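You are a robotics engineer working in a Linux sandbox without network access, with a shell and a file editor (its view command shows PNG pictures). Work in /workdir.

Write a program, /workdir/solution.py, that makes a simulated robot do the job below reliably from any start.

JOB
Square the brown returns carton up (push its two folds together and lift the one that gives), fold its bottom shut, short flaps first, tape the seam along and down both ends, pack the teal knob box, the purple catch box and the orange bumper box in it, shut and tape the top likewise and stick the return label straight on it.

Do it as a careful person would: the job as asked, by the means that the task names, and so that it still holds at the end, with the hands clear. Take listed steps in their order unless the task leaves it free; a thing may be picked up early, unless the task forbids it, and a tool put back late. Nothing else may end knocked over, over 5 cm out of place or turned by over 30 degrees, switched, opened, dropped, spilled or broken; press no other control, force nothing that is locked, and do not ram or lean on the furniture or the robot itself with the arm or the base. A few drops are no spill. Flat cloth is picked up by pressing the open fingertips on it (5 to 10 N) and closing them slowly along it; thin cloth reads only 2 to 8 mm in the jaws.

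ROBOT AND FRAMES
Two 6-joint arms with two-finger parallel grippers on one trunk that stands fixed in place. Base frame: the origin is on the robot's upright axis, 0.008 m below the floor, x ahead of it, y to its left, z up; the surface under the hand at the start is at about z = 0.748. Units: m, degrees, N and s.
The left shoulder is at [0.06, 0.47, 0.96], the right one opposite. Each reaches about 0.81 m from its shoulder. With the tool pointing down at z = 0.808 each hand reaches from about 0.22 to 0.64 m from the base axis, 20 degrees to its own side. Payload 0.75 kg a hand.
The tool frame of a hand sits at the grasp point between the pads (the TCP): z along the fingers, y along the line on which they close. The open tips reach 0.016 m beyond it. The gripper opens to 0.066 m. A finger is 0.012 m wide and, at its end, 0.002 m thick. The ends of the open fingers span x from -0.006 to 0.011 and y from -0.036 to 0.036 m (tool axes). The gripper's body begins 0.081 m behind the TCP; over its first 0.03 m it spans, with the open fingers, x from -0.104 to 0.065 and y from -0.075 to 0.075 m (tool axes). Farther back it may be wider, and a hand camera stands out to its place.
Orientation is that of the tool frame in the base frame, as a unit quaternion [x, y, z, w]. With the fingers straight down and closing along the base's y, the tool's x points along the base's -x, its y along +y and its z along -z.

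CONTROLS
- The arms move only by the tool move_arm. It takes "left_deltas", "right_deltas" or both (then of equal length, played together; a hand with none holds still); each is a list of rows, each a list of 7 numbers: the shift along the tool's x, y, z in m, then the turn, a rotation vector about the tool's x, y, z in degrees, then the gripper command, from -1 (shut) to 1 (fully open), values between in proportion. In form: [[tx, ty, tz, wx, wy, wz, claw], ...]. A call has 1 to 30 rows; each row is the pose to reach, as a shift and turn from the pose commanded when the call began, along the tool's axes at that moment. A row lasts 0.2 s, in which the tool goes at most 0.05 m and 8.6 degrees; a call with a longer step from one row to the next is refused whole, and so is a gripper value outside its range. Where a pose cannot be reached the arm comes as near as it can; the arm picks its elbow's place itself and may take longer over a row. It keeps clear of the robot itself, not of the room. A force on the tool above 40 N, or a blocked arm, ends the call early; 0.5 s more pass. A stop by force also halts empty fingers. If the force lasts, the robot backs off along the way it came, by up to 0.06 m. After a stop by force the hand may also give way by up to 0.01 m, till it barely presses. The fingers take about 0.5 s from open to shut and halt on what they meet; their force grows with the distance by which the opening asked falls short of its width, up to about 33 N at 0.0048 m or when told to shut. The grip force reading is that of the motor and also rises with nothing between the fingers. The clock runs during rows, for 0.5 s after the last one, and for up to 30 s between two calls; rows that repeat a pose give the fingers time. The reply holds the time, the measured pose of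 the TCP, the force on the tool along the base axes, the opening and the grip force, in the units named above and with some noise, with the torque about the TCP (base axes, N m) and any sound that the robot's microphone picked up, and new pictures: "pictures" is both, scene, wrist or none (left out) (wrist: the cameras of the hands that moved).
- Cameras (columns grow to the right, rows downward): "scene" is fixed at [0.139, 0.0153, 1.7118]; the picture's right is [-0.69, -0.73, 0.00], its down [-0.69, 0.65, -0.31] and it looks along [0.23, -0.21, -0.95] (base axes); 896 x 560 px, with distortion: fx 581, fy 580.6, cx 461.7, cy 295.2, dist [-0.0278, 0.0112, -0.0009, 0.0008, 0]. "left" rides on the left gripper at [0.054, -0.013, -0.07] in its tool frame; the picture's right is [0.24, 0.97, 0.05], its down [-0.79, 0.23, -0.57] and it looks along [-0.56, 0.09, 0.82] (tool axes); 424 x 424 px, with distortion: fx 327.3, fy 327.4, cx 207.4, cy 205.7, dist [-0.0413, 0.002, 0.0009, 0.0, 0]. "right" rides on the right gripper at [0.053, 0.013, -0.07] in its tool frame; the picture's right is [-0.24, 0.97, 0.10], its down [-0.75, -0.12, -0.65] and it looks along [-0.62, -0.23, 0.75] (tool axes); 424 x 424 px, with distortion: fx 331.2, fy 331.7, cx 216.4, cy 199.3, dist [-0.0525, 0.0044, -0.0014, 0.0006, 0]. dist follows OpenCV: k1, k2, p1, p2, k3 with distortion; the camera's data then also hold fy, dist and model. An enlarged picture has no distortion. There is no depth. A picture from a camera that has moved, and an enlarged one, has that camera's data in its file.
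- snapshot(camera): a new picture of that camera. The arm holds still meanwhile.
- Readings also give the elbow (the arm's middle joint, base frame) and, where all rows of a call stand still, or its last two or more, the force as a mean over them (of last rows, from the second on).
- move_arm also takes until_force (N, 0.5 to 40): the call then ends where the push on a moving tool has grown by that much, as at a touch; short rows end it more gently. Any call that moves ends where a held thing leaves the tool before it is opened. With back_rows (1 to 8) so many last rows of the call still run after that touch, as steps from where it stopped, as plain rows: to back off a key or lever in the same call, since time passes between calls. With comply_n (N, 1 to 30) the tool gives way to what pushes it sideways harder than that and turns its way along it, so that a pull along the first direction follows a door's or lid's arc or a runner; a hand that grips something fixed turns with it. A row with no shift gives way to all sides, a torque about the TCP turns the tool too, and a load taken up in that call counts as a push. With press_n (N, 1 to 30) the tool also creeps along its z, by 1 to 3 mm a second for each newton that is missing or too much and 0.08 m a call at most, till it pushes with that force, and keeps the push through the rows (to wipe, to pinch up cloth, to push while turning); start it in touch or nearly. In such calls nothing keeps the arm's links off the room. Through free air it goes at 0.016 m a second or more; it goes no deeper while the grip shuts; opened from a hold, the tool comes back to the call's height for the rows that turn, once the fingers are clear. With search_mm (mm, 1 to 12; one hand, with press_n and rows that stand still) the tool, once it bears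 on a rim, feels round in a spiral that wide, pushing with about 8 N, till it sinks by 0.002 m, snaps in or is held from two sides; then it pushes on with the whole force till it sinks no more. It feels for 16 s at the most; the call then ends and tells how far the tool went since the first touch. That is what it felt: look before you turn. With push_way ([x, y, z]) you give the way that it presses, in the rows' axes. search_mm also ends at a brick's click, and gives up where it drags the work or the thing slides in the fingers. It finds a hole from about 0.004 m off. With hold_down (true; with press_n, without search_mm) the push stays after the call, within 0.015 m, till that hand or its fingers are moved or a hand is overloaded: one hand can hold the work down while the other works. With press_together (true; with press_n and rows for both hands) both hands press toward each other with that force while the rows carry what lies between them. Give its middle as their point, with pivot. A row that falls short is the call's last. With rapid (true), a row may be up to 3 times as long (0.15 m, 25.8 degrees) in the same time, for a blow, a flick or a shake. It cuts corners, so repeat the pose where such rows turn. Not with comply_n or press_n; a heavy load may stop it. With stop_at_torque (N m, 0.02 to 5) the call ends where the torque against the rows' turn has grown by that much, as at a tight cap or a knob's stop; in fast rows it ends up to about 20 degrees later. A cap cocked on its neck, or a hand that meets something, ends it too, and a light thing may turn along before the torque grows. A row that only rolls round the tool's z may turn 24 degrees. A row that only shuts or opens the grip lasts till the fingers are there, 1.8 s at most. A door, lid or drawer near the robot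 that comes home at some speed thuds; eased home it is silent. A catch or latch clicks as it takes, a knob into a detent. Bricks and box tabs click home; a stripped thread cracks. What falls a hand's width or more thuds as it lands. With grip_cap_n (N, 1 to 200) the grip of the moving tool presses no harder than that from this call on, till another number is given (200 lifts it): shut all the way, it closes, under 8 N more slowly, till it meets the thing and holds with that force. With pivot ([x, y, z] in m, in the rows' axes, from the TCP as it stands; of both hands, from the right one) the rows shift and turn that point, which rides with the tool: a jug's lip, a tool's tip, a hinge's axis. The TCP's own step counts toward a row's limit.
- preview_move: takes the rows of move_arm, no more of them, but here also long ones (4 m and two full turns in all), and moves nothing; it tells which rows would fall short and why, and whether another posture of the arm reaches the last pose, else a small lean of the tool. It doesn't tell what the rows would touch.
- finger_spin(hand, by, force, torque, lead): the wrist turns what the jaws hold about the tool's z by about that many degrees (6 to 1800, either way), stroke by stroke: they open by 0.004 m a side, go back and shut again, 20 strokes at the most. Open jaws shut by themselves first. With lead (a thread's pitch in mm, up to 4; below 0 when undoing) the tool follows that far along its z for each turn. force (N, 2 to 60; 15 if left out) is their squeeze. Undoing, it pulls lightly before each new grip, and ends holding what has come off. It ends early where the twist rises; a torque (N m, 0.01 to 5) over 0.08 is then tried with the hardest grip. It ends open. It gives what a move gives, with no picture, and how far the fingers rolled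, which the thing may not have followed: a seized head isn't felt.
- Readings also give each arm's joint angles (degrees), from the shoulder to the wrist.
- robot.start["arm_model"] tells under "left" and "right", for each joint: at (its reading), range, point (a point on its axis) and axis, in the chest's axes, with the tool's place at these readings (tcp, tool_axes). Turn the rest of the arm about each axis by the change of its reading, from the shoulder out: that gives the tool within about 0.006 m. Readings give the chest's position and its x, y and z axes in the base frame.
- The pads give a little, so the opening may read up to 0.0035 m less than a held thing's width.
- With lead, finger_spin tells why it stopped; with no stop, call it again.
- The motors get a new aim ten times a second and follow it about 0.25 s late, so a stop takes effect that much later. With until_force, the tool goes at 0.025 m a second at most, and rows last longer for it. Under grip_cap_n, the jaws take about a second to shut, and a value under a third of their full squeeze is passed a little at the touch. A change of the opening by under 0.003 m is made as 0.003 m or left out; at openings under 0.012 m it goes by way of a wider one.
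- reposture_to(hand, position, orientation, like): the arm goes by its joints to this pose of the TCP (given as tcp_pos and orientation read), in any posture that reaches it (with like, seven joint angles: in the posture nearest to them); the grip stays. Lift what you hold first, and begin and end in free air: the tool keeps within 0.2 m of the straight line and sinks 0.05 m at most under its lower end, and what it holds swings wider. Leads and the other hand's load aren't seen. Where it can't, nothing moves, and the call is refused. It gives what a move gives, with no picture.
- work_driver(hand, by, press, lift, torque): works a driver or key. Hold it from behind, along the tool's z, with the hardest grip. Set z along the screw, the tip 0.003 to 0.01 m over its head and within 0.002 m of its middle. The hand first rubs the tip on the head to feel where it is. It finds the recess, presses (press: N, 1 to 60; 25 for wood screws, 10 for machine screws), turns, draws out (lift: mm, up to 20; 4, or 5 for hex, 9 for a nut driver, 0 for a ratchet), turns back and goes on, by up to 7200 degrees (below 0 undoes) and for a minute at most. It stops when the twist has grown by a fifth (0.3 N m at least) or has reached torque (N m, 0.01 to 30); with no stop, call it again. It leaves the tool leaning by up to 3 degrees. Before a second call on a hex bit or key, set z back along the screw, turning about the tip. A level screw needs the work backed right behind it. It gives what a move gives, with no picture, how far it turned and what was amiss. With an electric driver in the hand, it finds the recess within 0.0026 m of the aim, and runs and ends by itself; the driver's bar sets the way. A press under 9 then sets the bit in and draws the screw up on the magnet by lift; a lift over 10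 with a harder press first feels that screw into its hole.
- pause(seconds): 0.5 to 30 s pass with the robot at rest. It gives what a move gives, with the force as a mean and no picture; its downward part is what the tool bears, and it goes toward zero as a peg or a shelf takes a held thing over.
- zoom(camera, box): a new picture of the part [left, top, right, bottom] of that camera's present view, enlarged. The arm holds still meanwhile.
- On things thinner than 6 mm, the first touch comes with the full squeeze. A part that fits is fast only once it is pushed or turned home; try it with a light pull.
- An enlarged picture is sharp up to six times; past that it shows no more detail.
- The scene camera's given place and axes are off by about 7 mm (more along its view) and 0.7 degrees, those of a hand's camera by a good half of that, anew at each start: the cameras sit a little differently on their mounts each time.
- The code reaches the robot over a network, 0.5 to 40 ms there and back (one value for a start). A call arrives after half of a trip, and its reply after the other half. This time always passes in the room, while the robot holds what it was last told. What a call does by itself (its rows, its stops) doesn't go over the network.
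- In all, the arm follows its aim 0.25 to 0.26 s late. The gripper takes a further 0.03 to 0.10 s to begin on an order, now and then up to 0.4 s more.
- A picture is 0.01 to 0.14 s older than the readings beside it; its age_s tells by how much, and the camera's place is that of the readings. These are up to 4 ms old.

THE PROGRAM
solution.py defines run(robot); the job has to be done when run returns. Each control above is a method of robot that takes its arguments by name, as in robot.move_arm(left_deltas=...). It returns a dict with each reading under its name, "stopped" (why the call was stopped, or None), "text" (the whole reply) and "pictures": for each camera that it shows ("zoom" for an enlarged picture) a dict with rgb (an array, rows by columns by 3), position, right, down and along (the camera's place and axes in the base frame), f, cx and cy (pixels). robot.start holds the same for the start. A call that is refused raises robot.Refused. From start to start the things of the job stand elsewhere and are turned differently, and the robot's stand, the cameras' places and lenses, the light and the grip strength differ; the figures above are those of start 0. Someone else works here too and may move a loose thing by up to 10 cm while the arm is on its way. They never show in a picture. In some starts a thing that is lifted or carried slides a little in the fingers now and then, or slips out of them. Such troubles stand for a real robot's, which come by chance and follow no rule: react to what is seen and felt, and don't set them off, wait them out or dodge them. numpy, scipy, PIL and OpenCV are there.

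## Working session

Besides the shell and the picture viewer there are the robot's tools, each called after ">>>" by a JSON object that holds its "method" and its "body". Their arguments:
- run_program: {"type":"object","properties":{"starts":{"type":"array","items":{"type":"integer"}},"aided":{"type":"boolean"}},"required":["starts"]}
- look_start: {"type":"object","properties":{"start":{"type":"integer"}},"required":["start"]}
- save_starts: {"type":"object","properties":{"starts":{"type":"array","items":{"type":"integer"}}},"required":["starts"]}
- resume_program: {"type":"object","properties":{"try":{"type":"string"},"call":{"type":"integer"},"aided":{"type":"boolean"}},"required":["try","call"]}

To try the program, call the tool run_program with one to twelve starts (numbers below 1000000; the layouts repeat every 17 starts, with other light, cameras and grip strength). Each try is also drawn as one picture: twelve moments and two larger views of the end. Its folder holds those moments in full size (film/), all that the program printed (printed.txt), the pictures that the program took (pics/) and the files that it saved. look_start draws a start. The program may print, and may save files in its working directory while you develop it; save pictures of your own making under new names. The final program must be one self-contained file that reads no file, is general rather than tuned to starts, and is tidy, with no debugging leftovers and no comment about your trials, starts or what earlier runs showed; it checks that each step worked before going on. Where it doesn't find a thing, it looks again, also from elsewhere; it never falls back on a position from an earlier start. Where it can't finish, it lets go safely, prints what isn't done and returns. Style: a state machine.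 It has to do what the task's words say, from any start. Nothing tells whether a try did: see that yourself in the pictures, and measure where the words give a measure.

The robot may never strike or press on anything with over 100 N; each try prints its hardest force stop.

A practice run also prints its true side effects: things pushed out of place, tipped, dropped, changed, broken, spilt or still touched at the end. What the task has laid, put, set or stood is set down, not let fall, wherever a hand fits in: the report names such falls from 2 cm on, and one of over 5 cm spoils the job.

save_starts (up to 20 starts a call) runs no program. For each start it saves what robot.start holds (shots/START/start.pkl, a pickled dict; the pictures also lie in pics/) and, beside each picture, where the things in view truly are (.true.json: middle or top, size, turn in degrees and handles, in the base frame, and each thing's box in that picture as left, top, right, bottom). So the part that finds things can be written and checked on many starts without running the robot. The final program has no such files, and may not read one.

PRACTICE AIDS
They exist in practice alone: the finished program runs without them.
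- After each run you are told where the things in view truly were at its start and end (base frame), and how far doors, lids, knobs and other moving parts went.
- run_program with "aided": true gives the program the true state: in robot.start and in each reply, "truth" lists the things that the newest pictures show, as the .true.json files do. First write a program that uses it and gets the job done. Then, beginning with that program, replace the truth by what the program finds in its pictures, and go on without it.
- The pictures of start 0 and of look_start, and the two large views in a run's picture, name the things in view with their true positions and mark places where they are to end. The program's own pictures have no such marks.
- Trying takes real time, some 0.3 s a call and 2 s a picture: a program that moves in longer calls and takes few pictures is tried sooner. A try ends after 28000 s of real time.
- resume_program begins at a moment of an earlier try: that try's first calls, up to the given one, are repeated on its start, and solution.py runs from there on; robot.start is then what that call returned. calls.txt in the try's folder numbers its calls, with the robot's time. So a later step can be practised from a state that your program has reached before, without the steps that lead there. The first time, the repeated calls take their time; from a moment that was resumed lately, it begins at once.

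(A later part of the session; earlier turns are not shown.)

```bash
cd /workdir && ls && wc -l src/*.py sim.py dry.sh B S F && cat dry.sh && cat B
```

```text
B
F
G
L
P
S
TC
__pycache__
_e.py
build.sh
cache
dry.py
dry.sh
ed.py
exp
last.sh
mk.sh
mont.py
off.py
pics
runs
shots
sim.py
solution.py
src
start0
v
   156 src/dev0.py
    86 src/harness.py
   205 src/p1_geometry.py
   379 src/p2_motion.py
   210 src/p3_cameras.py
   152 src/p4_fitting.py
   196 src/p5_things.py
   347 src/p6_bench.py
   432 src/p7_carton.py
   127 src/p8_boxes.py
   221 src/p9_tape.py
   111 src/p9b_label.py
   234 src/p9c_job.py
    10 src/q_run.py
    64 sim.py
     3 dry.sh
     2 B
    14 S
     3 F
  2952 total
#!/bin/bash
cd /workdir; export OMP_NUM_THREADS=1 OPENBLAS_NUM_THREADS=1; L=${1:-LAYS}
python3 dry.py "$L[0::2]" > /tmp/o0 2>&1 & python3 dry.py "$L[1::2]" > /tmp/o1 2>&1; wait; cat /tmp/o0 /tmp/o1 | cut -c1-260
#!/bin/bash
cd /workdir; (python3 _e.py && echo > _e.py && ./build.sh "$@" && echo built) || echo "broken (" > solution.py
```

```bash
cd /workdir && cat sim.py && cat src/p9c_job.py src/q_run.py exp/dev.py
```

```text
# offline kinematic stand-in: sim.bench(k) gives a Bench for layout k whose looks change nothing
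exec(open('/workdir/off.py').read())
def DUMP(*a,**k): pass
def TRACE(*a,**k): pass
def SAVE(*a): pass
class Fake:
    Refused=type('Refused',(Exception,),{})
    def __init__(s):
        s.q={h:vec(-20*MIRROR[h][0],-35,125,0,80,0) for h in HANDS}; s.pose={h:forward(h,s.q[h]) for h in HANDS}; s.pose={h:(p-0.016*R[:,2],R) for h,(p,R) in s.pose.items()}; s.w={h:0.066 for h in HANDS}; s.t=0; s.warn=[]; s.mover=None; s.q3=180
        s.start=dict(s.read(),pictures=pickle.load(open('/workdir/shots/0/start.pkl','rb'))['pictures'])
    def read(s):
        r={'text':'','stopped':None,'heard':'rip, rip, rip, rip, rip'}
        for h,(p,R) in s.pose.items(): r.update({h+'_tcp_pos':p,h+'_orientation':Rotation.from_matrix(R).as_quat(),h+'_gripper_width':s.w[h],h+'_joint angles':np.insert(s.q[h]*MIRROR[h],2,0)})
        return r
    def reposture_to(s,**k): return s.read()
    def pause(s,seconds): s.t+=seconds; return s.read()
    def move_arm(s,**k):
        for h in HANDS:
            p0,R0=s.pose[h]
            for row in k.get(h+'_deltas',[]):
                n=len(k[h+'_deltas']); p,R=p0+R0@row[:3],R0@to_matrix(row[3:6]); pp,RR=s.pose[h]
                if np.linalg.norm(p-pp)>0.05 or angle_between(R,RR)>8.6: s.warn.append(f'ROW {h} {np.linalg.norm(p-pp):.3f} {angle_between(R,RR):.1f}')
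                s.pose[h]=p,R; s.w[h]=0.033*(row[6]+1); q=s.q[h]=nearest(inverse(h,p+0.016*R[:,2],R),s.q[h]); s.warn+=['LIMIT']*int(abs(q[3:]).max()>175.3 and 'LIMIT' not in s.warn); s.q3=min(s.q3,q[2])
        s.t+=0.5+0.2*n; g=s.mover.clearance(LEFT,s.mover.arms[LEFT].q,ignore=s.mover.obstacles)
        if g<0.005: s.warn.append(f'ARMS {g:.3f}')
        return s.read()
EDGE={0:.2,1:.28,2:.22,3:.19,4:.196,5:.252,6:.184,7:.308,9:.19,10:.328,12:.256,15:.224}
def bench(k):
    L=pickle.load(open(f'/workdir/cache/lay{k}.pkl','rb')); r=Fake(); m=r.mover=Mover(r)
    for h in HANDS: m.anchor(h)
    b=Bench(m); g=globals(); g['table_height']=lambda P:L[FLAT][3]; g['table_edge']=lambda *a:L.get('edge') or EDGE[k]
    def find(t,*a):
        if t.params is None: t.params=L[t.name]
        return True
    Mover.holding=lambda *a:True; Thing.find=find; Carton.sighted=lambda c,*a,**k:(c,1); Mover.error=lambda *a:NOUGHT
    Eyes.wrist=Eyes.scene=Eyes.calibrate=lambda *a:None
    b.survey(); return b
LAYS=[k for k in range(17) if os.path.exists(f'/workdir/cache/lay{k}.pkl')]
def why(m,h,path,ignore=()):
    q=m.arms[h].postures(path); C,r=m.arms[h].balls(q,max(w.claw for w in path))
    G={n:min(((distance_to(s,C)-r).min(),np.unravel_index((distance_to(s,C)-r).argmin(),C.shape[:2])) for s in S) for n,S in m.obstacles.items() if n not in ignore}; n=min(G,key=G.get)
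    M=np.minimum(q-JOINT_LOW,JOINT_HIGH-q); i,j=np.unravel_index(M.argmin(),M.shape)
    return f"{h[0]}: q3 {q[:,2].min():.0f} q{j+1}={q[i,j]:.0f}@{i} {n[:5]} {G[n][0]*1000:.0f}@{G[n][1][0]}b{G[n][1][1]}"+(' WIND' if abs(np.diff(q,axis=0)).max(initial=0)>120 else '')
Mover.closing_in=lambda m:0
def plot(b,extra=(),title=''):
    im=np.full((330,600,3),255,np.uint8); px=lambda p:np.c_[(0.45-np.array(p)[...,1])*500,(0.8-np.array(p)[...,0])*500].astype(np.int32)
    def poly(s,c):
        P=s.centre+np.array(list(itertools.product((-1,1),repeat=3)))*s.half@s.axes.T; cv2.polylines(im,[cv2.convexHull(px(P))],True,c,1,cv2.LINE_AA)
    for n,S in b.mover.obstacles.items():
        for s in S: poly(s,{TEAL:(160,160,0),PURPLE:(200,0,160),ORANGE:(0,130,255),'unknown':(200,200,200),GUN:(0,0,200)}.get(n,(0,0,0)))
    for s in extra: poly(s,(0,180,0))
    cv2.polylines(im,[px(b.own_area[:,0])],True,(255,120,120),1); cv2.polylines(im,[px([(b.edge,-1),(b.edge,1)])],False,(0,80,120),1); cv2.putText(im,title,(5,20),0,0.6,(0,0,0)); return im
def state(path):
    import io
    class U(pickle.Unpickler):
        def persistent_load(s,k):
            if k[0]=='robot': return None
            if k[0]=='g': return globals()[k[1]]
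            if k[0]=='img': return np.zeros(k[1],np.uint8)
            t=things_of_the_job()[k[1]]; t.params=k[2]; return t
    return U(open(path,'rb')).load()[2]
def tape_seen(*a): return True
def sighted_label(b,up,droop):
    x,y,z=label_hold(b.things[CARTON],up).place; return vec(x,y,b.things[CARTON].yaw,z,droop)
# ---------------------------------------------------------------- the job

MOST_SETBACKS = 4  # in one state before the job is given up
SQUARING, BOTTOM, TURNING, TOP = "squaring up", "taping the bottom shut", "turning over", "taping the top shut"


class State(enum.Enum):
    SURVEY = enum.auto()
    MAKE_ROOM = enum.auto()
    OPEN_UP = enum.auto()
    SQUARE = enum.auto()
    SET_IN_PLACE = enum.auto()
    FOLD_SHORT = enum.auto()
    CREASE_SHORT = enum.auto()
    FOLD_LONG = enum.auto()
    TAKE_GUN = enum.auto()
    TAPE = enum.auto()
    RETURN_GUN = enum.auto()
    CHECK_TAPE = enum.auto()
    TURN_OVER = enum.auto()
    PACK = enum.auto()
    TAKE_LABEL = enum.auto()
    STICK_LABEL = enum.auto()
    RUB_LABEL = enum.auto()
    RECOVER = enum.auto()
    WITHDRAW = enum.auto()
    DONE = enum.auto()


class Job:
    """The state machine. Each state has a method of its name that returns the next state.

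    A state that finds that its step has not worked raises Setback; it is then begun anew by way of RECOVER.
    """

    def __init__(self, robot):
        self.mover = Mover(robot)
        self.bench = Bench(self.mover)
        self.to_do = [SQUARING, BOTTOM, TURNING, *BOXES, TOP, LABEL]
        self.flaps, self.strokes = SHORT_FLAPS + LONG_FLAPS, STROKES.copy()  # still to be folded and taped on this side
        self.spot = None  # where the carton is to stand for the next task
        self.gun_home = None
        self.interrupted = State.SURVEY
        self.setbacks = Counter()

    @property
    def carton(self):
        return self.bench.things[CARTON]

    @property
    def step(self):
        return self.interrupted, len(self.to_do)

    def in_place(self):
        """Whether the carton stands where the next task can be done."""
        if self.carton.posture != self.spot.posture:
            return False
        return alike(self.carton.params, self.spot.params, 0.8) or self.to_do[0] != TURNING and min(
            standing_ease(self.bench, self.carton), work_ease(self.mover, self.carton)) > 0.35

    def open_flaps(self):
        """The flaps that are still to be bent further, in their order."""
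        return ([side for side in SHORT_FLAPS if self.carton.flaps[side] < FOLDED]
                + [side for side in LONG_FLAPS if self.carton.flaps[side] < HALF_FOLDED])

    def next_work(self):
        """The state that goes on with the carton once it stands in place."""
        if self.to_do[0] not in (BOTTOM, TOP):
            return State.TURN_OVER if self.to_do[0] == TURNING else State.PACK
        if not self.flaps:
            return State.TAKE_GUN
        if self.flaps[0] in LONG_FLAPS:
            return State.FOLD_LONG
        return State.FOLD_SHORT if self.carton.flaps[self.flaps[0]] < HALF_FOLDED else State.CREASE_SHORT

    def holds(self, name):
        return any(arm.cargo.name == name for arm in self.mover.arms.values())

    def set_back(self, state, trouble):
        """Counts a setback; after too many in one step, the job is wound up."""
        print(f"Setback in {state.name}: {trouble}")
        if state is not State.RECOVER:
            self.interrupted = state
        self.setbacks[self.step] += 1
        if self.setbacks[self.step] > MOST_SETBACKS:
            if self.interrupted is State.WITHDRAW:
                return State.DONE
            self.interrupted = State.WITHDRAW
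        return State.RECOVER

    def survey(self):
        for hand in HANDS:
            self.mover.anchor(hand)
        self.bench.survey()
        LOG("edge", self.bench.edge)
        return State.MAKE_ROOM

    def make_room(self):
        bench = self.bench
        goal = place_to_open(bench)
        LOG("drag", (goal - bench.things[FLAT].params)[:2])
        clear_boxes(bench, opening_room(self.mover, goal))
        if np.linalg.norm(goal - bench.things[FLAT].params) > 0.01:
            drag_flat(bench, goal)
        return State.OPEN_UP

    def open_up(self):
        pop_open(self.bench, (0, -0.0015, 0.001)[self.setbacks[self.step] % 3])
        return State.SQUARE

    def square(self):
        overfold(self.bench)
        require(abs(self.carton.corner - 90) < 10, "the carton is not square")
        self.to_do.remove(SQUARING)
        return State.SET_IN_PLACE

    def set_in_place(self):
        bench, carton, task = self.bench, self.carton, self.to_do[0]
        if self.spot is None:
            self.spot = turning_spot(bench, carton) if task == TURNING else work_spot(bench, BOTTOM_UP if task == BOTTOM else UPRIGHT)
        if self.in_place():
            return self.next_work()
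        if task in (BOTTOM, TEAL) and min(carton.flaps[LONG_FLAPS]) < UNFOLDED:
            stand = next_stand(bench, self.spot)
            room = [stand.footprint, self.spot.footprint]
            if task == BOTTOM:
                later = turning_spot(bench, self.spot)
                room += sliding_room(self.spot, later) + turning_room(later)
            clear_boxes(bench, room)
            carry_by_flap(bench, stand)
        else:
            stand = self.spot
            clear_boxes(bench, sliding_room(carton, stand) + turning_room(stand) * (task == TURNING), [name for name in BOXES if name in self.to_do])
            slide(bench, stand)
        require(alike(self.carton.params, stand.params, 0.8), "the carton is not where it was to stand")
        return State.SET_IN_PLACE

    def fold_short(self):
        fold_flap(self.bench, self.flaps[0])
        return State.SET_IN_PLACE

    def crease_short(self):
        crease_flap(self.bench, self.flaps[0])
        self.flaps.pop(0)
        return State.SET_IN_PLACE

    def fold_long(self):
        fold_flap(self.bench, self.flaps[0])
        self.flaps.pop(0)
        return State.SET_IN_PLACE

    def take_gun(self):
        if not self.holds(GUN):
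            grip_gun(self.bench)
            if self.strokes:
                self.gun_home = self.bench.things[GUN].params
            self.bench.lift(RIGHT, HELD_GUN, 0.06)
        return State.TAPE if self.strokes else State.RETURN_GUN

    def tape(self):
        if not self.holds(GUN):
            return State.TAKE_GUN
        if self.in_place():
            tape_seam(self.bench, self.strokes)
        return State.RETURN_GUN

    def return_gun(self):
        if self.holds(GUN):
            lay_gun(self.bench, self.gun_home)
        if not alike(self.bench.look(GUN, [RIGHT]).params, self.gun_home, 1.8):
            return State.TAKE_GUN
        return State.CHECK_TAPE

    def check_tape(self):
        if self.strokes:
            return State.SET_IN_PLACE
        self.strokes = missing_strokes(self.bench)
        require(not self.strokes, "some tape is missing")
        self.flaps, self.strokes, self.spot = SHORT_FLAPS + LONG_FLAPS, STROKES.copy(), None
        return State.SET_IN_PLACE if self.to_do.pop(0) == BOTTOM else State.TAKE_LABEL

    def turn_over(self):
        if self.in_place():
            clear_boxes(self.bench, turning_room(self.carton))
            turn_over(self.bench)
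        if self.carton.posture == UPRIGHT:
            self.to_do.remove(TURNING)
            self.spot = None
        return State.SET_IN_PLACE

    def pack(self):
        pack_box(self.bench, self.bench.things[self.to_do[0]])
        self.to_do.pop(0)
        return State.PACK if self.to_do[0] in BOXES else State.FOLD_SHORT

    def take_label(self):
        take_label(self.bench)
        return State.STICK_LABEL

    def stick_label(self):
        if not self.holds(LABEL):
            return State.TAKE_LABEL
        stick_label(self.bench)
        return State.RUB_LABEL

    def rub_label(self):
        if abs(rub_label(self.bench)) < 5:
            self.to_do.remove(LABEL)
        return State.WITHDRAW

    def recover(self):
        self.bench.free_hands()
        for hand, arm in self.mover.arms.items():
            if arm.cargo.name in BOXES:
                put_box_back(self.bench, hand)
        if self.interrupted is not State.WITHDRAW:
            self.bench.find_carton()
        if self.interrupted in (State.OPEN_UP, State.SQUARE):
            return State.OPEN_UP if CARTON in self.bench.things else State.MAKE_ROOM
        if self.interrupted in (State.FOLD_SHORT, State.CREASE_SHORT, State.FOLD_LONG, State.PACK):
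            return State.SET_IN_PLACE
        return self.interrupted

    def withdraw(self):
        if self.holds(GUN):
            lay_gun(self.bench, self.gun_home)
        for hand, arm in self.mover.arms.items():
            if arm.cargo is not EMPTY:
                self.mover.let_down([hand])
                self.bench.free_hands()
        self.bench.park()
        return State.DONE


def run(robot):
    job, state = Job(robot), State.SURVEY
    setbacks = Counter()
    while state is not State.DONE:
        try:
            state = getattr(job, state.name.lower())()
        except (Setback, robot.Refused) as trouble:
            state = job.set_back(state, trouble)
    if job.to_do:
        print("Not done:", ", ".join(job.to_do))
def run(robot):
    robot = Spy(robot)
    if STATE: tag, job = RESTORE(robot); state = State[tag]
    else: job, state = Job(robot), State.SURVEY
    while True:
        SAVE(state.name, job)
        if state.name in (STOP, 'DONE'): break
        try:
            state = getattr(job, state.name.lower())()
        except Exception as e:
            LOG('FAIL', '<'.join(f.name for f in traceback.extract_tb(e.__traceback__)[:0:-1] if f.name not in ('play', '_play2', 'require')), repr(e)[:150]); job.bench.eyes.scene(vec(0.42, -0.15, 0.8), 0.4); LOG('T')
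            if not isinstance(e, (Setback, robot.Refused)): LOG(traceback.format_exc()[-400:]); break
            state = job.set_back(state, e)
def print(*a): LOG('PRINT', *a)
```

```bash
cd /workdir && cat src/p6_bench.py
```

```text
# ---------------------------------------------------------------- the opened carton

CARTON, TABLE = "carton", "table"
LYING, BOTTOM_UP, UPRIGHT = 90, 0, 180  # its postures, by its roll about its length
FAR_END, LEFT_SIDE, NEAR_END, RIGHT_SIDE = SIDES = range(4)  # a quarter turn apart
SHORT_FLAPS, LONG_FLAPS = [FAR_END, NEAR_END], [LEFT_SIDE, RIGHT_SIDE]
END_FACE = HALF_LENGTH + BOARD
TAPE_HALF = vec(END_FACE, 0.024, 0.0003)


class Carton:
    """The opened carton: x, y, yaw, table height, corner angle and its four upper flaps' angles.

    While it lies on a long wall, x and y are those of that wall's middle.
    """

    def __init__(self, posture, params, taped=False):
        self.posture, self.params, self.taped = posture, params, taped
        self.yaw, self.corner, self.flaps = params[2], params[4], params[5:]
        self.along, self.across = heading(self.yaw), heading(self.yaw + 90)
        self.centre, self.axes = pose_of(params)
        if posture == LYING:
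            self.axes = self.axes @ turn(0, 90)
            self.centre += BOARD * Z + HALF_WIDTH * self.axes @ heading(self.corner)
        else:
            self.centre += (HALF_HEIGHT + BOARD / 2 + FLAP * (posture == BOTTOM_UP)) * Z

    def with_params(self, params):
        return Carton(self.posture, params, self.taped)

    def with_flaps(self, sides, angle):
        return self.with_params(np.r_[self.params[:5], np.where(np.isin(SIDES, sides), angle, self.flaps)])

    def toward(self, other, share, height):
        """The centre, at a height, and the yaw on a share of the way to another place."""
        x, y, yaw = (self.params + share * (other.params - self.params))[:3]
        return vec(x, y, height), yaw

    def top(self, along=0.0, across=0.0, up=0.0):
        """A point, from the middle of the upper face as it is when shut."""
        return self.centre + self.axes @ vec(along, across, up + HALF_HEIGHT + BOARD / 2)

    @property
    def footprint(self):
        """The space that it takes up when standing, with some to spare."""
        return Slab(self.centre, self.axes, vec(END_FACE + 0.02, HALF_WIDTH + 0.02, 0.2))

    def hinge(self, side):
        """The middle of an upper flap's crease, and axes whose x points out of the carton."""
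        if side in LONG_FLAPS:
            middle, axes, height = HALF_WIDTH * heading(self.corner + 90 * side - 90), turn(2, 90 * side), HALF_HEIGHT
        else:
            middle, axes = HALF_LENGTH * heading(90 * side), turn(2, self.corner + 90 * side - 90)
            height = HALF_HEIGHT - BOARD
        return self.centre + self.axes @ (middle + axes @ vec(BOARD / 2, 0, height)), self.axes @ axes

    def outline(self):
        parts = [sheet_outline(Slab(self.top(up=0.002), self.axes, TAPE_HALF), (9, 2))] * self.taped
        for side in SIDES:
            hinge, axes = self.hinge(side)
            short = side in SHORT_FLAPS
            length, height, count = (HALF_WIDTH, HALF_HEIGHT - BOARD, 9) if short else (HALF_LENGTH, HALF_HEIGHT, 11)
            flap, bent = vec(BOARD / 2, length - BOARD * short, FLAP / 2), axes @ turn(1, -self.flaps[side])
            wall = Slab(hinge - height * axes[:, 2], axes, vec(BOARD / 2, length, height))
            parts += [slab_outline(wall, (0, count * (self.posture == UPRIGHT), 6)),
                      slab_outline(Slab(hinge + FLAP / 2 * bent[:, 2], bent, flap), (0, count, 7))]
            if self.posture != UPRIGHT:
                parts.append(slab_outline(Slab(hinge - (2 * height + FLAP / 2) * axes[:, 2], axes, flap), (0, count, 4)))
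        return assemble(parts)

    @property
    def slabs(self):
        return self.outline.slabs

    @property
    def looseness(self):
        """What a mishap may have changed in its shape."""
        if self.taped:
            return {}
        return {"corners": range(15, 125, 5)} if self.posture == LYING else {"flaps": np.flatnonzero(self.flaps < FOLDED)}

    def sighted(self, views, others, flaps=(), corners=()):
        """The carton as the views show it, and how well they do (0: not at all).

        The flaps named may be at any angle, and its corner angle any of those given.
        """
        fitter = Fitter(lambda params: self.with_params(params).outline, views, others)
        leeway = vec(0.01, 0.01, 4, 0, 3, *[3 * (self.posture != LYING and not self.taped)] * 4)

        def swept(params, index, values):
            return fitter.search([np.r_[params[:index], value, params[index + 1:]] for value in values], blur=0.002)[0]

        def settled(params):
            for side in flaps:
                params = swept(params, 5 + side, range(-12, 115, 3))
            return fitter.refine(params, leeway)

        starts = [np.r_[self.params[:4], corner, self.flaps] for corner in corners or [self.corner]]
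        fit = settled(fitter.locate(starts, leeway, 0.024, (-3, 0, 3)) if corners else fitter.refine(self.params, leeway))
        for radius, turns, step in ((0.01, (-3, 0, 3), 0.003), (0.03, (-8, -4, 0, 4, 8), 0.005), (0.14, range(-36, 37, 4), 0.008)):
            other = fitter.locate([fit], leeway, radius, turns, step, 2)
            if fitter.support(other) > fitter.support(fit) + 0.025:
                fit = settled(other)
        LOG("carton", fit, fitter.support(fit))
        return self.with_params(fit), fitter.support(fit) * (fitter.support(fit) > 0.18)


# ---------------------------------------------------------------- the bench

SURVEY_JOINTS = {
    LEFT: [(-60, 15, 107, 77, 42, 29), (-53, 12, 93, 13, 60, -63), (-40, 9, 110, -44, 31, -23),
           (-14, -10, 139, -84, 29, -105), (-31, 29, 60, -59, 60, -119), (-17, 28, 62, -53, 76, -13),
           (-10, 2, 114, -37, 82, -2)],
    RIGHT: [(22, -23, 142, -52, 29, -72), (51, 25, 97, -82, 75, -54), (41, 18, 89, -9, 61, 67),
            (14, 14, 78, 45, 61, 120), (35, 24, 72, 16, 67, 33), (5, 20, 81, 59, 87, -2),
            (10, -30, 150, 78, 39, -5)]}


def block(low, high):
    return Slab((vec(*low) + high) / 2, np.eye(3), (vec(*high) - low) / 2)


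def easiest(choices, *ratings):
    """The first choice that is easy by all ratings, else the one whose worst rating is best; with that rating."""
    best, best_ease = None, -np.inf
    for choice in choices:
        ease = np.inf
        for rate in ratings:
            if ease > best_ease:
                ease = min(ease, rate(choice))
        if ease > best_ease:
            best, best_ease = choice, ease
        if best_ease >= 0.6:
            break
    return best, best_ease


def alike(params, other, leeway=1):
    """Whether two places of a thing are much the same."""
    return np.linalg.norm((params - other)[:3] / (0.02, 0.02, 10)) < leeway


def bearing(hand, point):
    """The azimuth of a point from a hand's shoulder."""
    return azimuth_of(point - SHOULDER[hand])


class Bench:
    """What is known of the table and the things on it, and the looking that keeps it true."""

    def __init__(self, mover):
        self.mover, self.eyes = mover, Eyes(mover)
        self.things = things_of_the_job()
        self.table = self.edge = self.own_area = None
        self.survey_views = []
        self.views = []  # of the latest look
        self.rivals = []  # how else the carton may have ended up, should the present step go wrong
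        mover.obstacles["unknown"] = [block((0.1, -1, 0), (1.3, 1, 0.86)), block((0.6, -1, 0), (1.3, 1, 1))]

    def others(self, *names):
        return [slab for other in self.things if other not in names for slab in self.mover.obstacles.get(other, [])]

    def room(self, slabs, names):
        """The least gap between some slabs and the things named."""
        points = np.vstack([self.things[name].outline.points for name in names])
        return min(distance_to(slab, points).min() for slab in slabs)

    def box_ease(self, slabs):
        """Rates a space as easy if no box is in it, else as fairly so, since boxes can be moved."""
        return 0.61 - 0.08 * sum(self.room(slabs, [name]) < 0.002 for name in BOXES)

    def note(self, name, thing=None):
        """Records where a thing now is."""
        self.things[name] = thing or self.things[name]
        self.mover.obstacles[name] = self.things[name].slabs
        if name == CARTON:
            self.mover.obstacles.pop(FLAT, None)

    def survey(self):
        """Looks at the table from all round, calibrates the arms and cameras and finds the things."""
        views = self.survey_views
        aside = 8 * sin(5 * len(views)) * vec(1, 0, 0, 0, 0, 1)
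        for pair in zip(*SURVEY_JOINTS.values()):
            self.mover.travel(hold=2, **{h: [Waypoint(*forward(h, aside + q), OPEN)] for h, q in zip(HANDS, pair)})
            views += [self.eyes.wrist(hand) for hand in HANDS]
        self.park()
        views += [self.eyes.scene(vec(0.47, y, 0.75), 0.29) for y in (0.22, -0.1, -0.42)]
        self.table = table_height(self.eyes.calibrate(views))
        DUMP("survey", views)
        for name, thing in self.things.items():
            thing.params = None
            if not thing.find(views, self.table, self.others(name)):
                raise Setback(f"the {name} was not found")
            self.note(name)
        foot, facing = self.things[GUIDE].pose
        self.edge = min(table_edge(views, self.table, self.others(GUN)), foot[0] - 0.33,
                        *(self.things[name].outline.points[:, 0].min() for name in BOXES))
        corners = np.vstack([thing.outline.points[:, :2] for thing in self.things.values()])
        self.own_area = cv2.convexHull(np.vstack([corners, corners * (0, 1) + (self.edge, 0)]).astype(np.float32))
        border = max(self.things[name].params[1] for name in BOXES) + 0.06
        self.mover.obstacles[TABLE] = [block((0.15, -1, 0), (1.3, 1, self.table))]
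        self.mover.obstacles["unknown"] = [
            placed(Slab(LEAFLET.centre - 0.05 * LEAFLET.axes[:, 2], LEAFLET.axes, vec(0.15, 0.25, 0.05)), foot, facing),
            block((0.15, border, 0), (1.3, 1, self.table + 0.03)),
            block(self.things[LABEL].pose[0] + (-0.03, 0.08, 0), (1.3, 1, self.table + 0.08)),
            block(foot + (-0.05, 0.55, 0), (1.3, 1, self.table + 0.27)),
            block((foot[0] + 0.2, -1, 0), (1.3, 1, self.table + 0.3))]
        views.clear()

    def park(self, hands=HANDS):
        """Folds arms back to where they hide least of the table from the scene camera."""
        spots = level_grid((0.28, -0.6), (0.76, 0.36), 0.75, 0.05)
        goals = {}
        for hand in hands:
            arm = self.mover.arms[hand]
            choices = [vec(waist * MIRROR[hand][0], -35, 125, 0, 80, 0) for waist in range(0, -121, -20)]
            q = min(choices, key=lambda q: behind_balls(self.eyes.overview.place, spots, *arm.balls(q)).sum())
            if rows_apart(q, arm.q) > 2:
                goals[hand] = [Waypoint(*forward(hand, q), arm.claw, bend=1)]
        self.mover.travel(**goals)

    def watch(self, target, hands=HANDS, aside=0, facing=Z):
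        """Draws hands back to where their cameras show a place on a face and they hardly hide it."""
        around = target + level_grid((-0.12, -0.12), (0.13, 0.13), 0, 0.04)
        goals = {}
        for hand in hands:
            arm = self.mover.arms[hand]

            def cost(waypoint):
                slant = max(0.55 - unit(waypoint.place + waypoint.axes @ CAMERA_PLACE - target) @ facing, 0)
                q = inverse(hand, waypoint.place, waypoint.axes)
                hidden = behind_balls(self.eyes.overview.place, around, *arm.balls(q)).mean()
                return 2 * hidden + 3 * slant + abs((q - arm.q) / JOINT_STEP).max() / 60 - self.mover.ease(hand, [waypoint])

            choices = []
            for swing, pitch, distance in itertools.product((-35, -15, 5, 25), (36, 48, 60), (0.3, 0.4, 0.5)):
                azimuth = bearing(hand, target) - MIRROR[hand][0] * (swing + aside)
                axes = aim(azimuth, pitch + 34)
                choices.append(Waypoint(target - distance * aim(azimuth, pitch)[:, 2] - axes @ CAMERA_PLACE, axes, OPEN))
            if self.mover.ease(hand, best := [min(choices, key=cost)]) > 0:
                goals[hand] = best
        self.mover.travel(hold=2, **goals)

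    def middle(self, name):
        thing = self.things[name]
        return thing.top() if name == CARTON else np.mean([slab.centre for slab in thing.slabs], axis=0)

    def glance(self, name, hands, **loose):
        """Whether a thing is found in what the scene camera and some hands' cameras now show."""
        thing = self.things[name]
        views = [self.eyes.scene(self.middle(name), 0.3 if name in (FLAT, CARTON, GUN) else 0.2)]
        self.views = views = views + [self.eyes.wrist(hand) for hand in hands]
        DUMP(name.split()[0], views, thing=thing.params, posture=getattr(thing, "posture", None), taped=getattr(thing, "taped", None), others=self.others(name), loose=loose)
        if name == CARTON:
            thing, support = thing.sighted(views, self.others(name), **loose)
        else:
            support = thing.find(views, self.table, self.others(name))
        if support:
            self.note(name, thing)
        return support > 0

    def look(self, name, hands=HANDS, step_back=False, **loose):
        """Sees where a thing now is; from other places too, where the present views fail or surprise."""
        known, expected = self.things[name], self.things[name].params
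        for attempt in range(step_back, 4):
            if attempt > step_back:
                hands = self.mover.empty(HANDS)
            if attempt:
                self.watch(self.middle(name), hands, (0, 0, -20, 20)[attempt])
            if self.glance(name, hands, **loose) and (attempt or alike(self.things[name].params, expected)):
                return self.things[name]
            known.params = expected
            self.note(name, known)
        raise Setback(f"the {name} was not found")

    def approach(self, name, plan):
        """Brings the hands to the start of a plan, made anew as long as the thing is seen to have moved.

        `plan` gives a list of waypoints for each hand; the last such plan is returned.
        """
        paths = plan()
        for _ in range(4):
            self.park(self.mover.empty(set(HANDS) - set(paths)))
            self.mover.travel(hold=2, **paths)
            self.look(name, self.mover.empty(paths))
            paths = plan()
            if all(self.mover.arms[hand].ready_for(path) for hand, path in paths.items()):
                return paths
        raise Setback(f"the {name} does not stay in one place")

    def find_carton(self):
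        """Looks which of its possible postures the carton has after a mishap."""
        guesses = [self.things[CARTON], *self.rivals] if CARTON in self.things else self.rivals
        if not guesses:
            return
        hands, middle = self.mover.empty(HANDS), guesses[-1].centre
        self.watch(middle, hands)
        views = [self.eyes.scene(middle, 0.35), *map(self.eyes.wrist, hands)]
        others = self.others(CARTON, FLAT)
        carton, support = max((guess.sighted(views, others, **guess.looseness) for guess in guesses), key=lambda fit: fit[1])
        flat = self.things[FLAT]
        if guesses[0].posture == LYING and not guesses[0].taped and flat.find(views, self.table, others) > support:
            self.things.pop(CARTON, None)
            self.mover.obstacles.pop(CARTON, None)
            self.note(FLAT)
        else:
            require(support, "the carton was not found")
            self.note(CARTON, carton)
        self.rivals = []

    def lift(self, hand, cargo, height):
        """Makes sure that a hand has got hold of a thing, and lifts it."""
        self.mover.arms[hand].cargo = cargo
        self.mover.check_hold(hand)
        del self.mover.obstacles[cargo.name]
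        start = self.mover.arms[hand].waypoint
        rises = ([moved(start, 0.015 * Z), moved(start, 0.035 * Z + by), moved(start, height * Z + by)]
                 for by in [NOUGHT] + [0.025 * heading(way) for way in range(0, 360, 45) if cargo.name in BOXES])
        self.mover.go(0.08, **{hand: easiest(rises, lambda path: self.mover.ease(hand, path[2:]))[0]})
        self.mover.check_hold(hand)

    def free_hands(self):
        """Sets the carton down, notes what has been dropped, and takes the hands up out of the work."""
        mover = self.mover
        carrying = [hand for hand in HANDS if mover.arms[hand].cargo.name == CARTON and mover.holding(hand)]
        if carrying:
            mover.let_down(carrying)
        for hand, arm in mover.arms.items():
            mover.anchor(hand)
            name = arm.cargo.name
            if name and not mover.holding(hand):
                if name != CARTON:
                    place, axes = arm.pose
                    self.things[name].params = np.r_[(place + axes @ arm.cargo.centre)[:2], self.things[name].params[2:]]
                arm.cargo = EMPTY
                self.note(name)
            if arm.cargo is EMPTY:
                mover.shift(**{hand: 0.008 * Z})
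                mover.grip(hand, OPEN if mover.opening(hand) > 0.001 else SHUT, grip_cap_n=200)
        for hand, arm in mover.arms.items():
            backs = [moved(arm.waypoint, 0.005 * Z - by * arm.pose[1][:, 2] * (arm.cargo is EMPTY)) for by in (0.05, 0.02)]
            rises = [[back, moved(back, up * Z)] for back in backs for up in (0.01, 0.03, 0.07, 0.12, 0.17)]
            if mover.clearance(hand, arm.q) < SAFE_GAP:
                mover.go(0.08, **{hand: easiest(rises, lambda path: mover.ease(hand, path[1:]))[0]})
```

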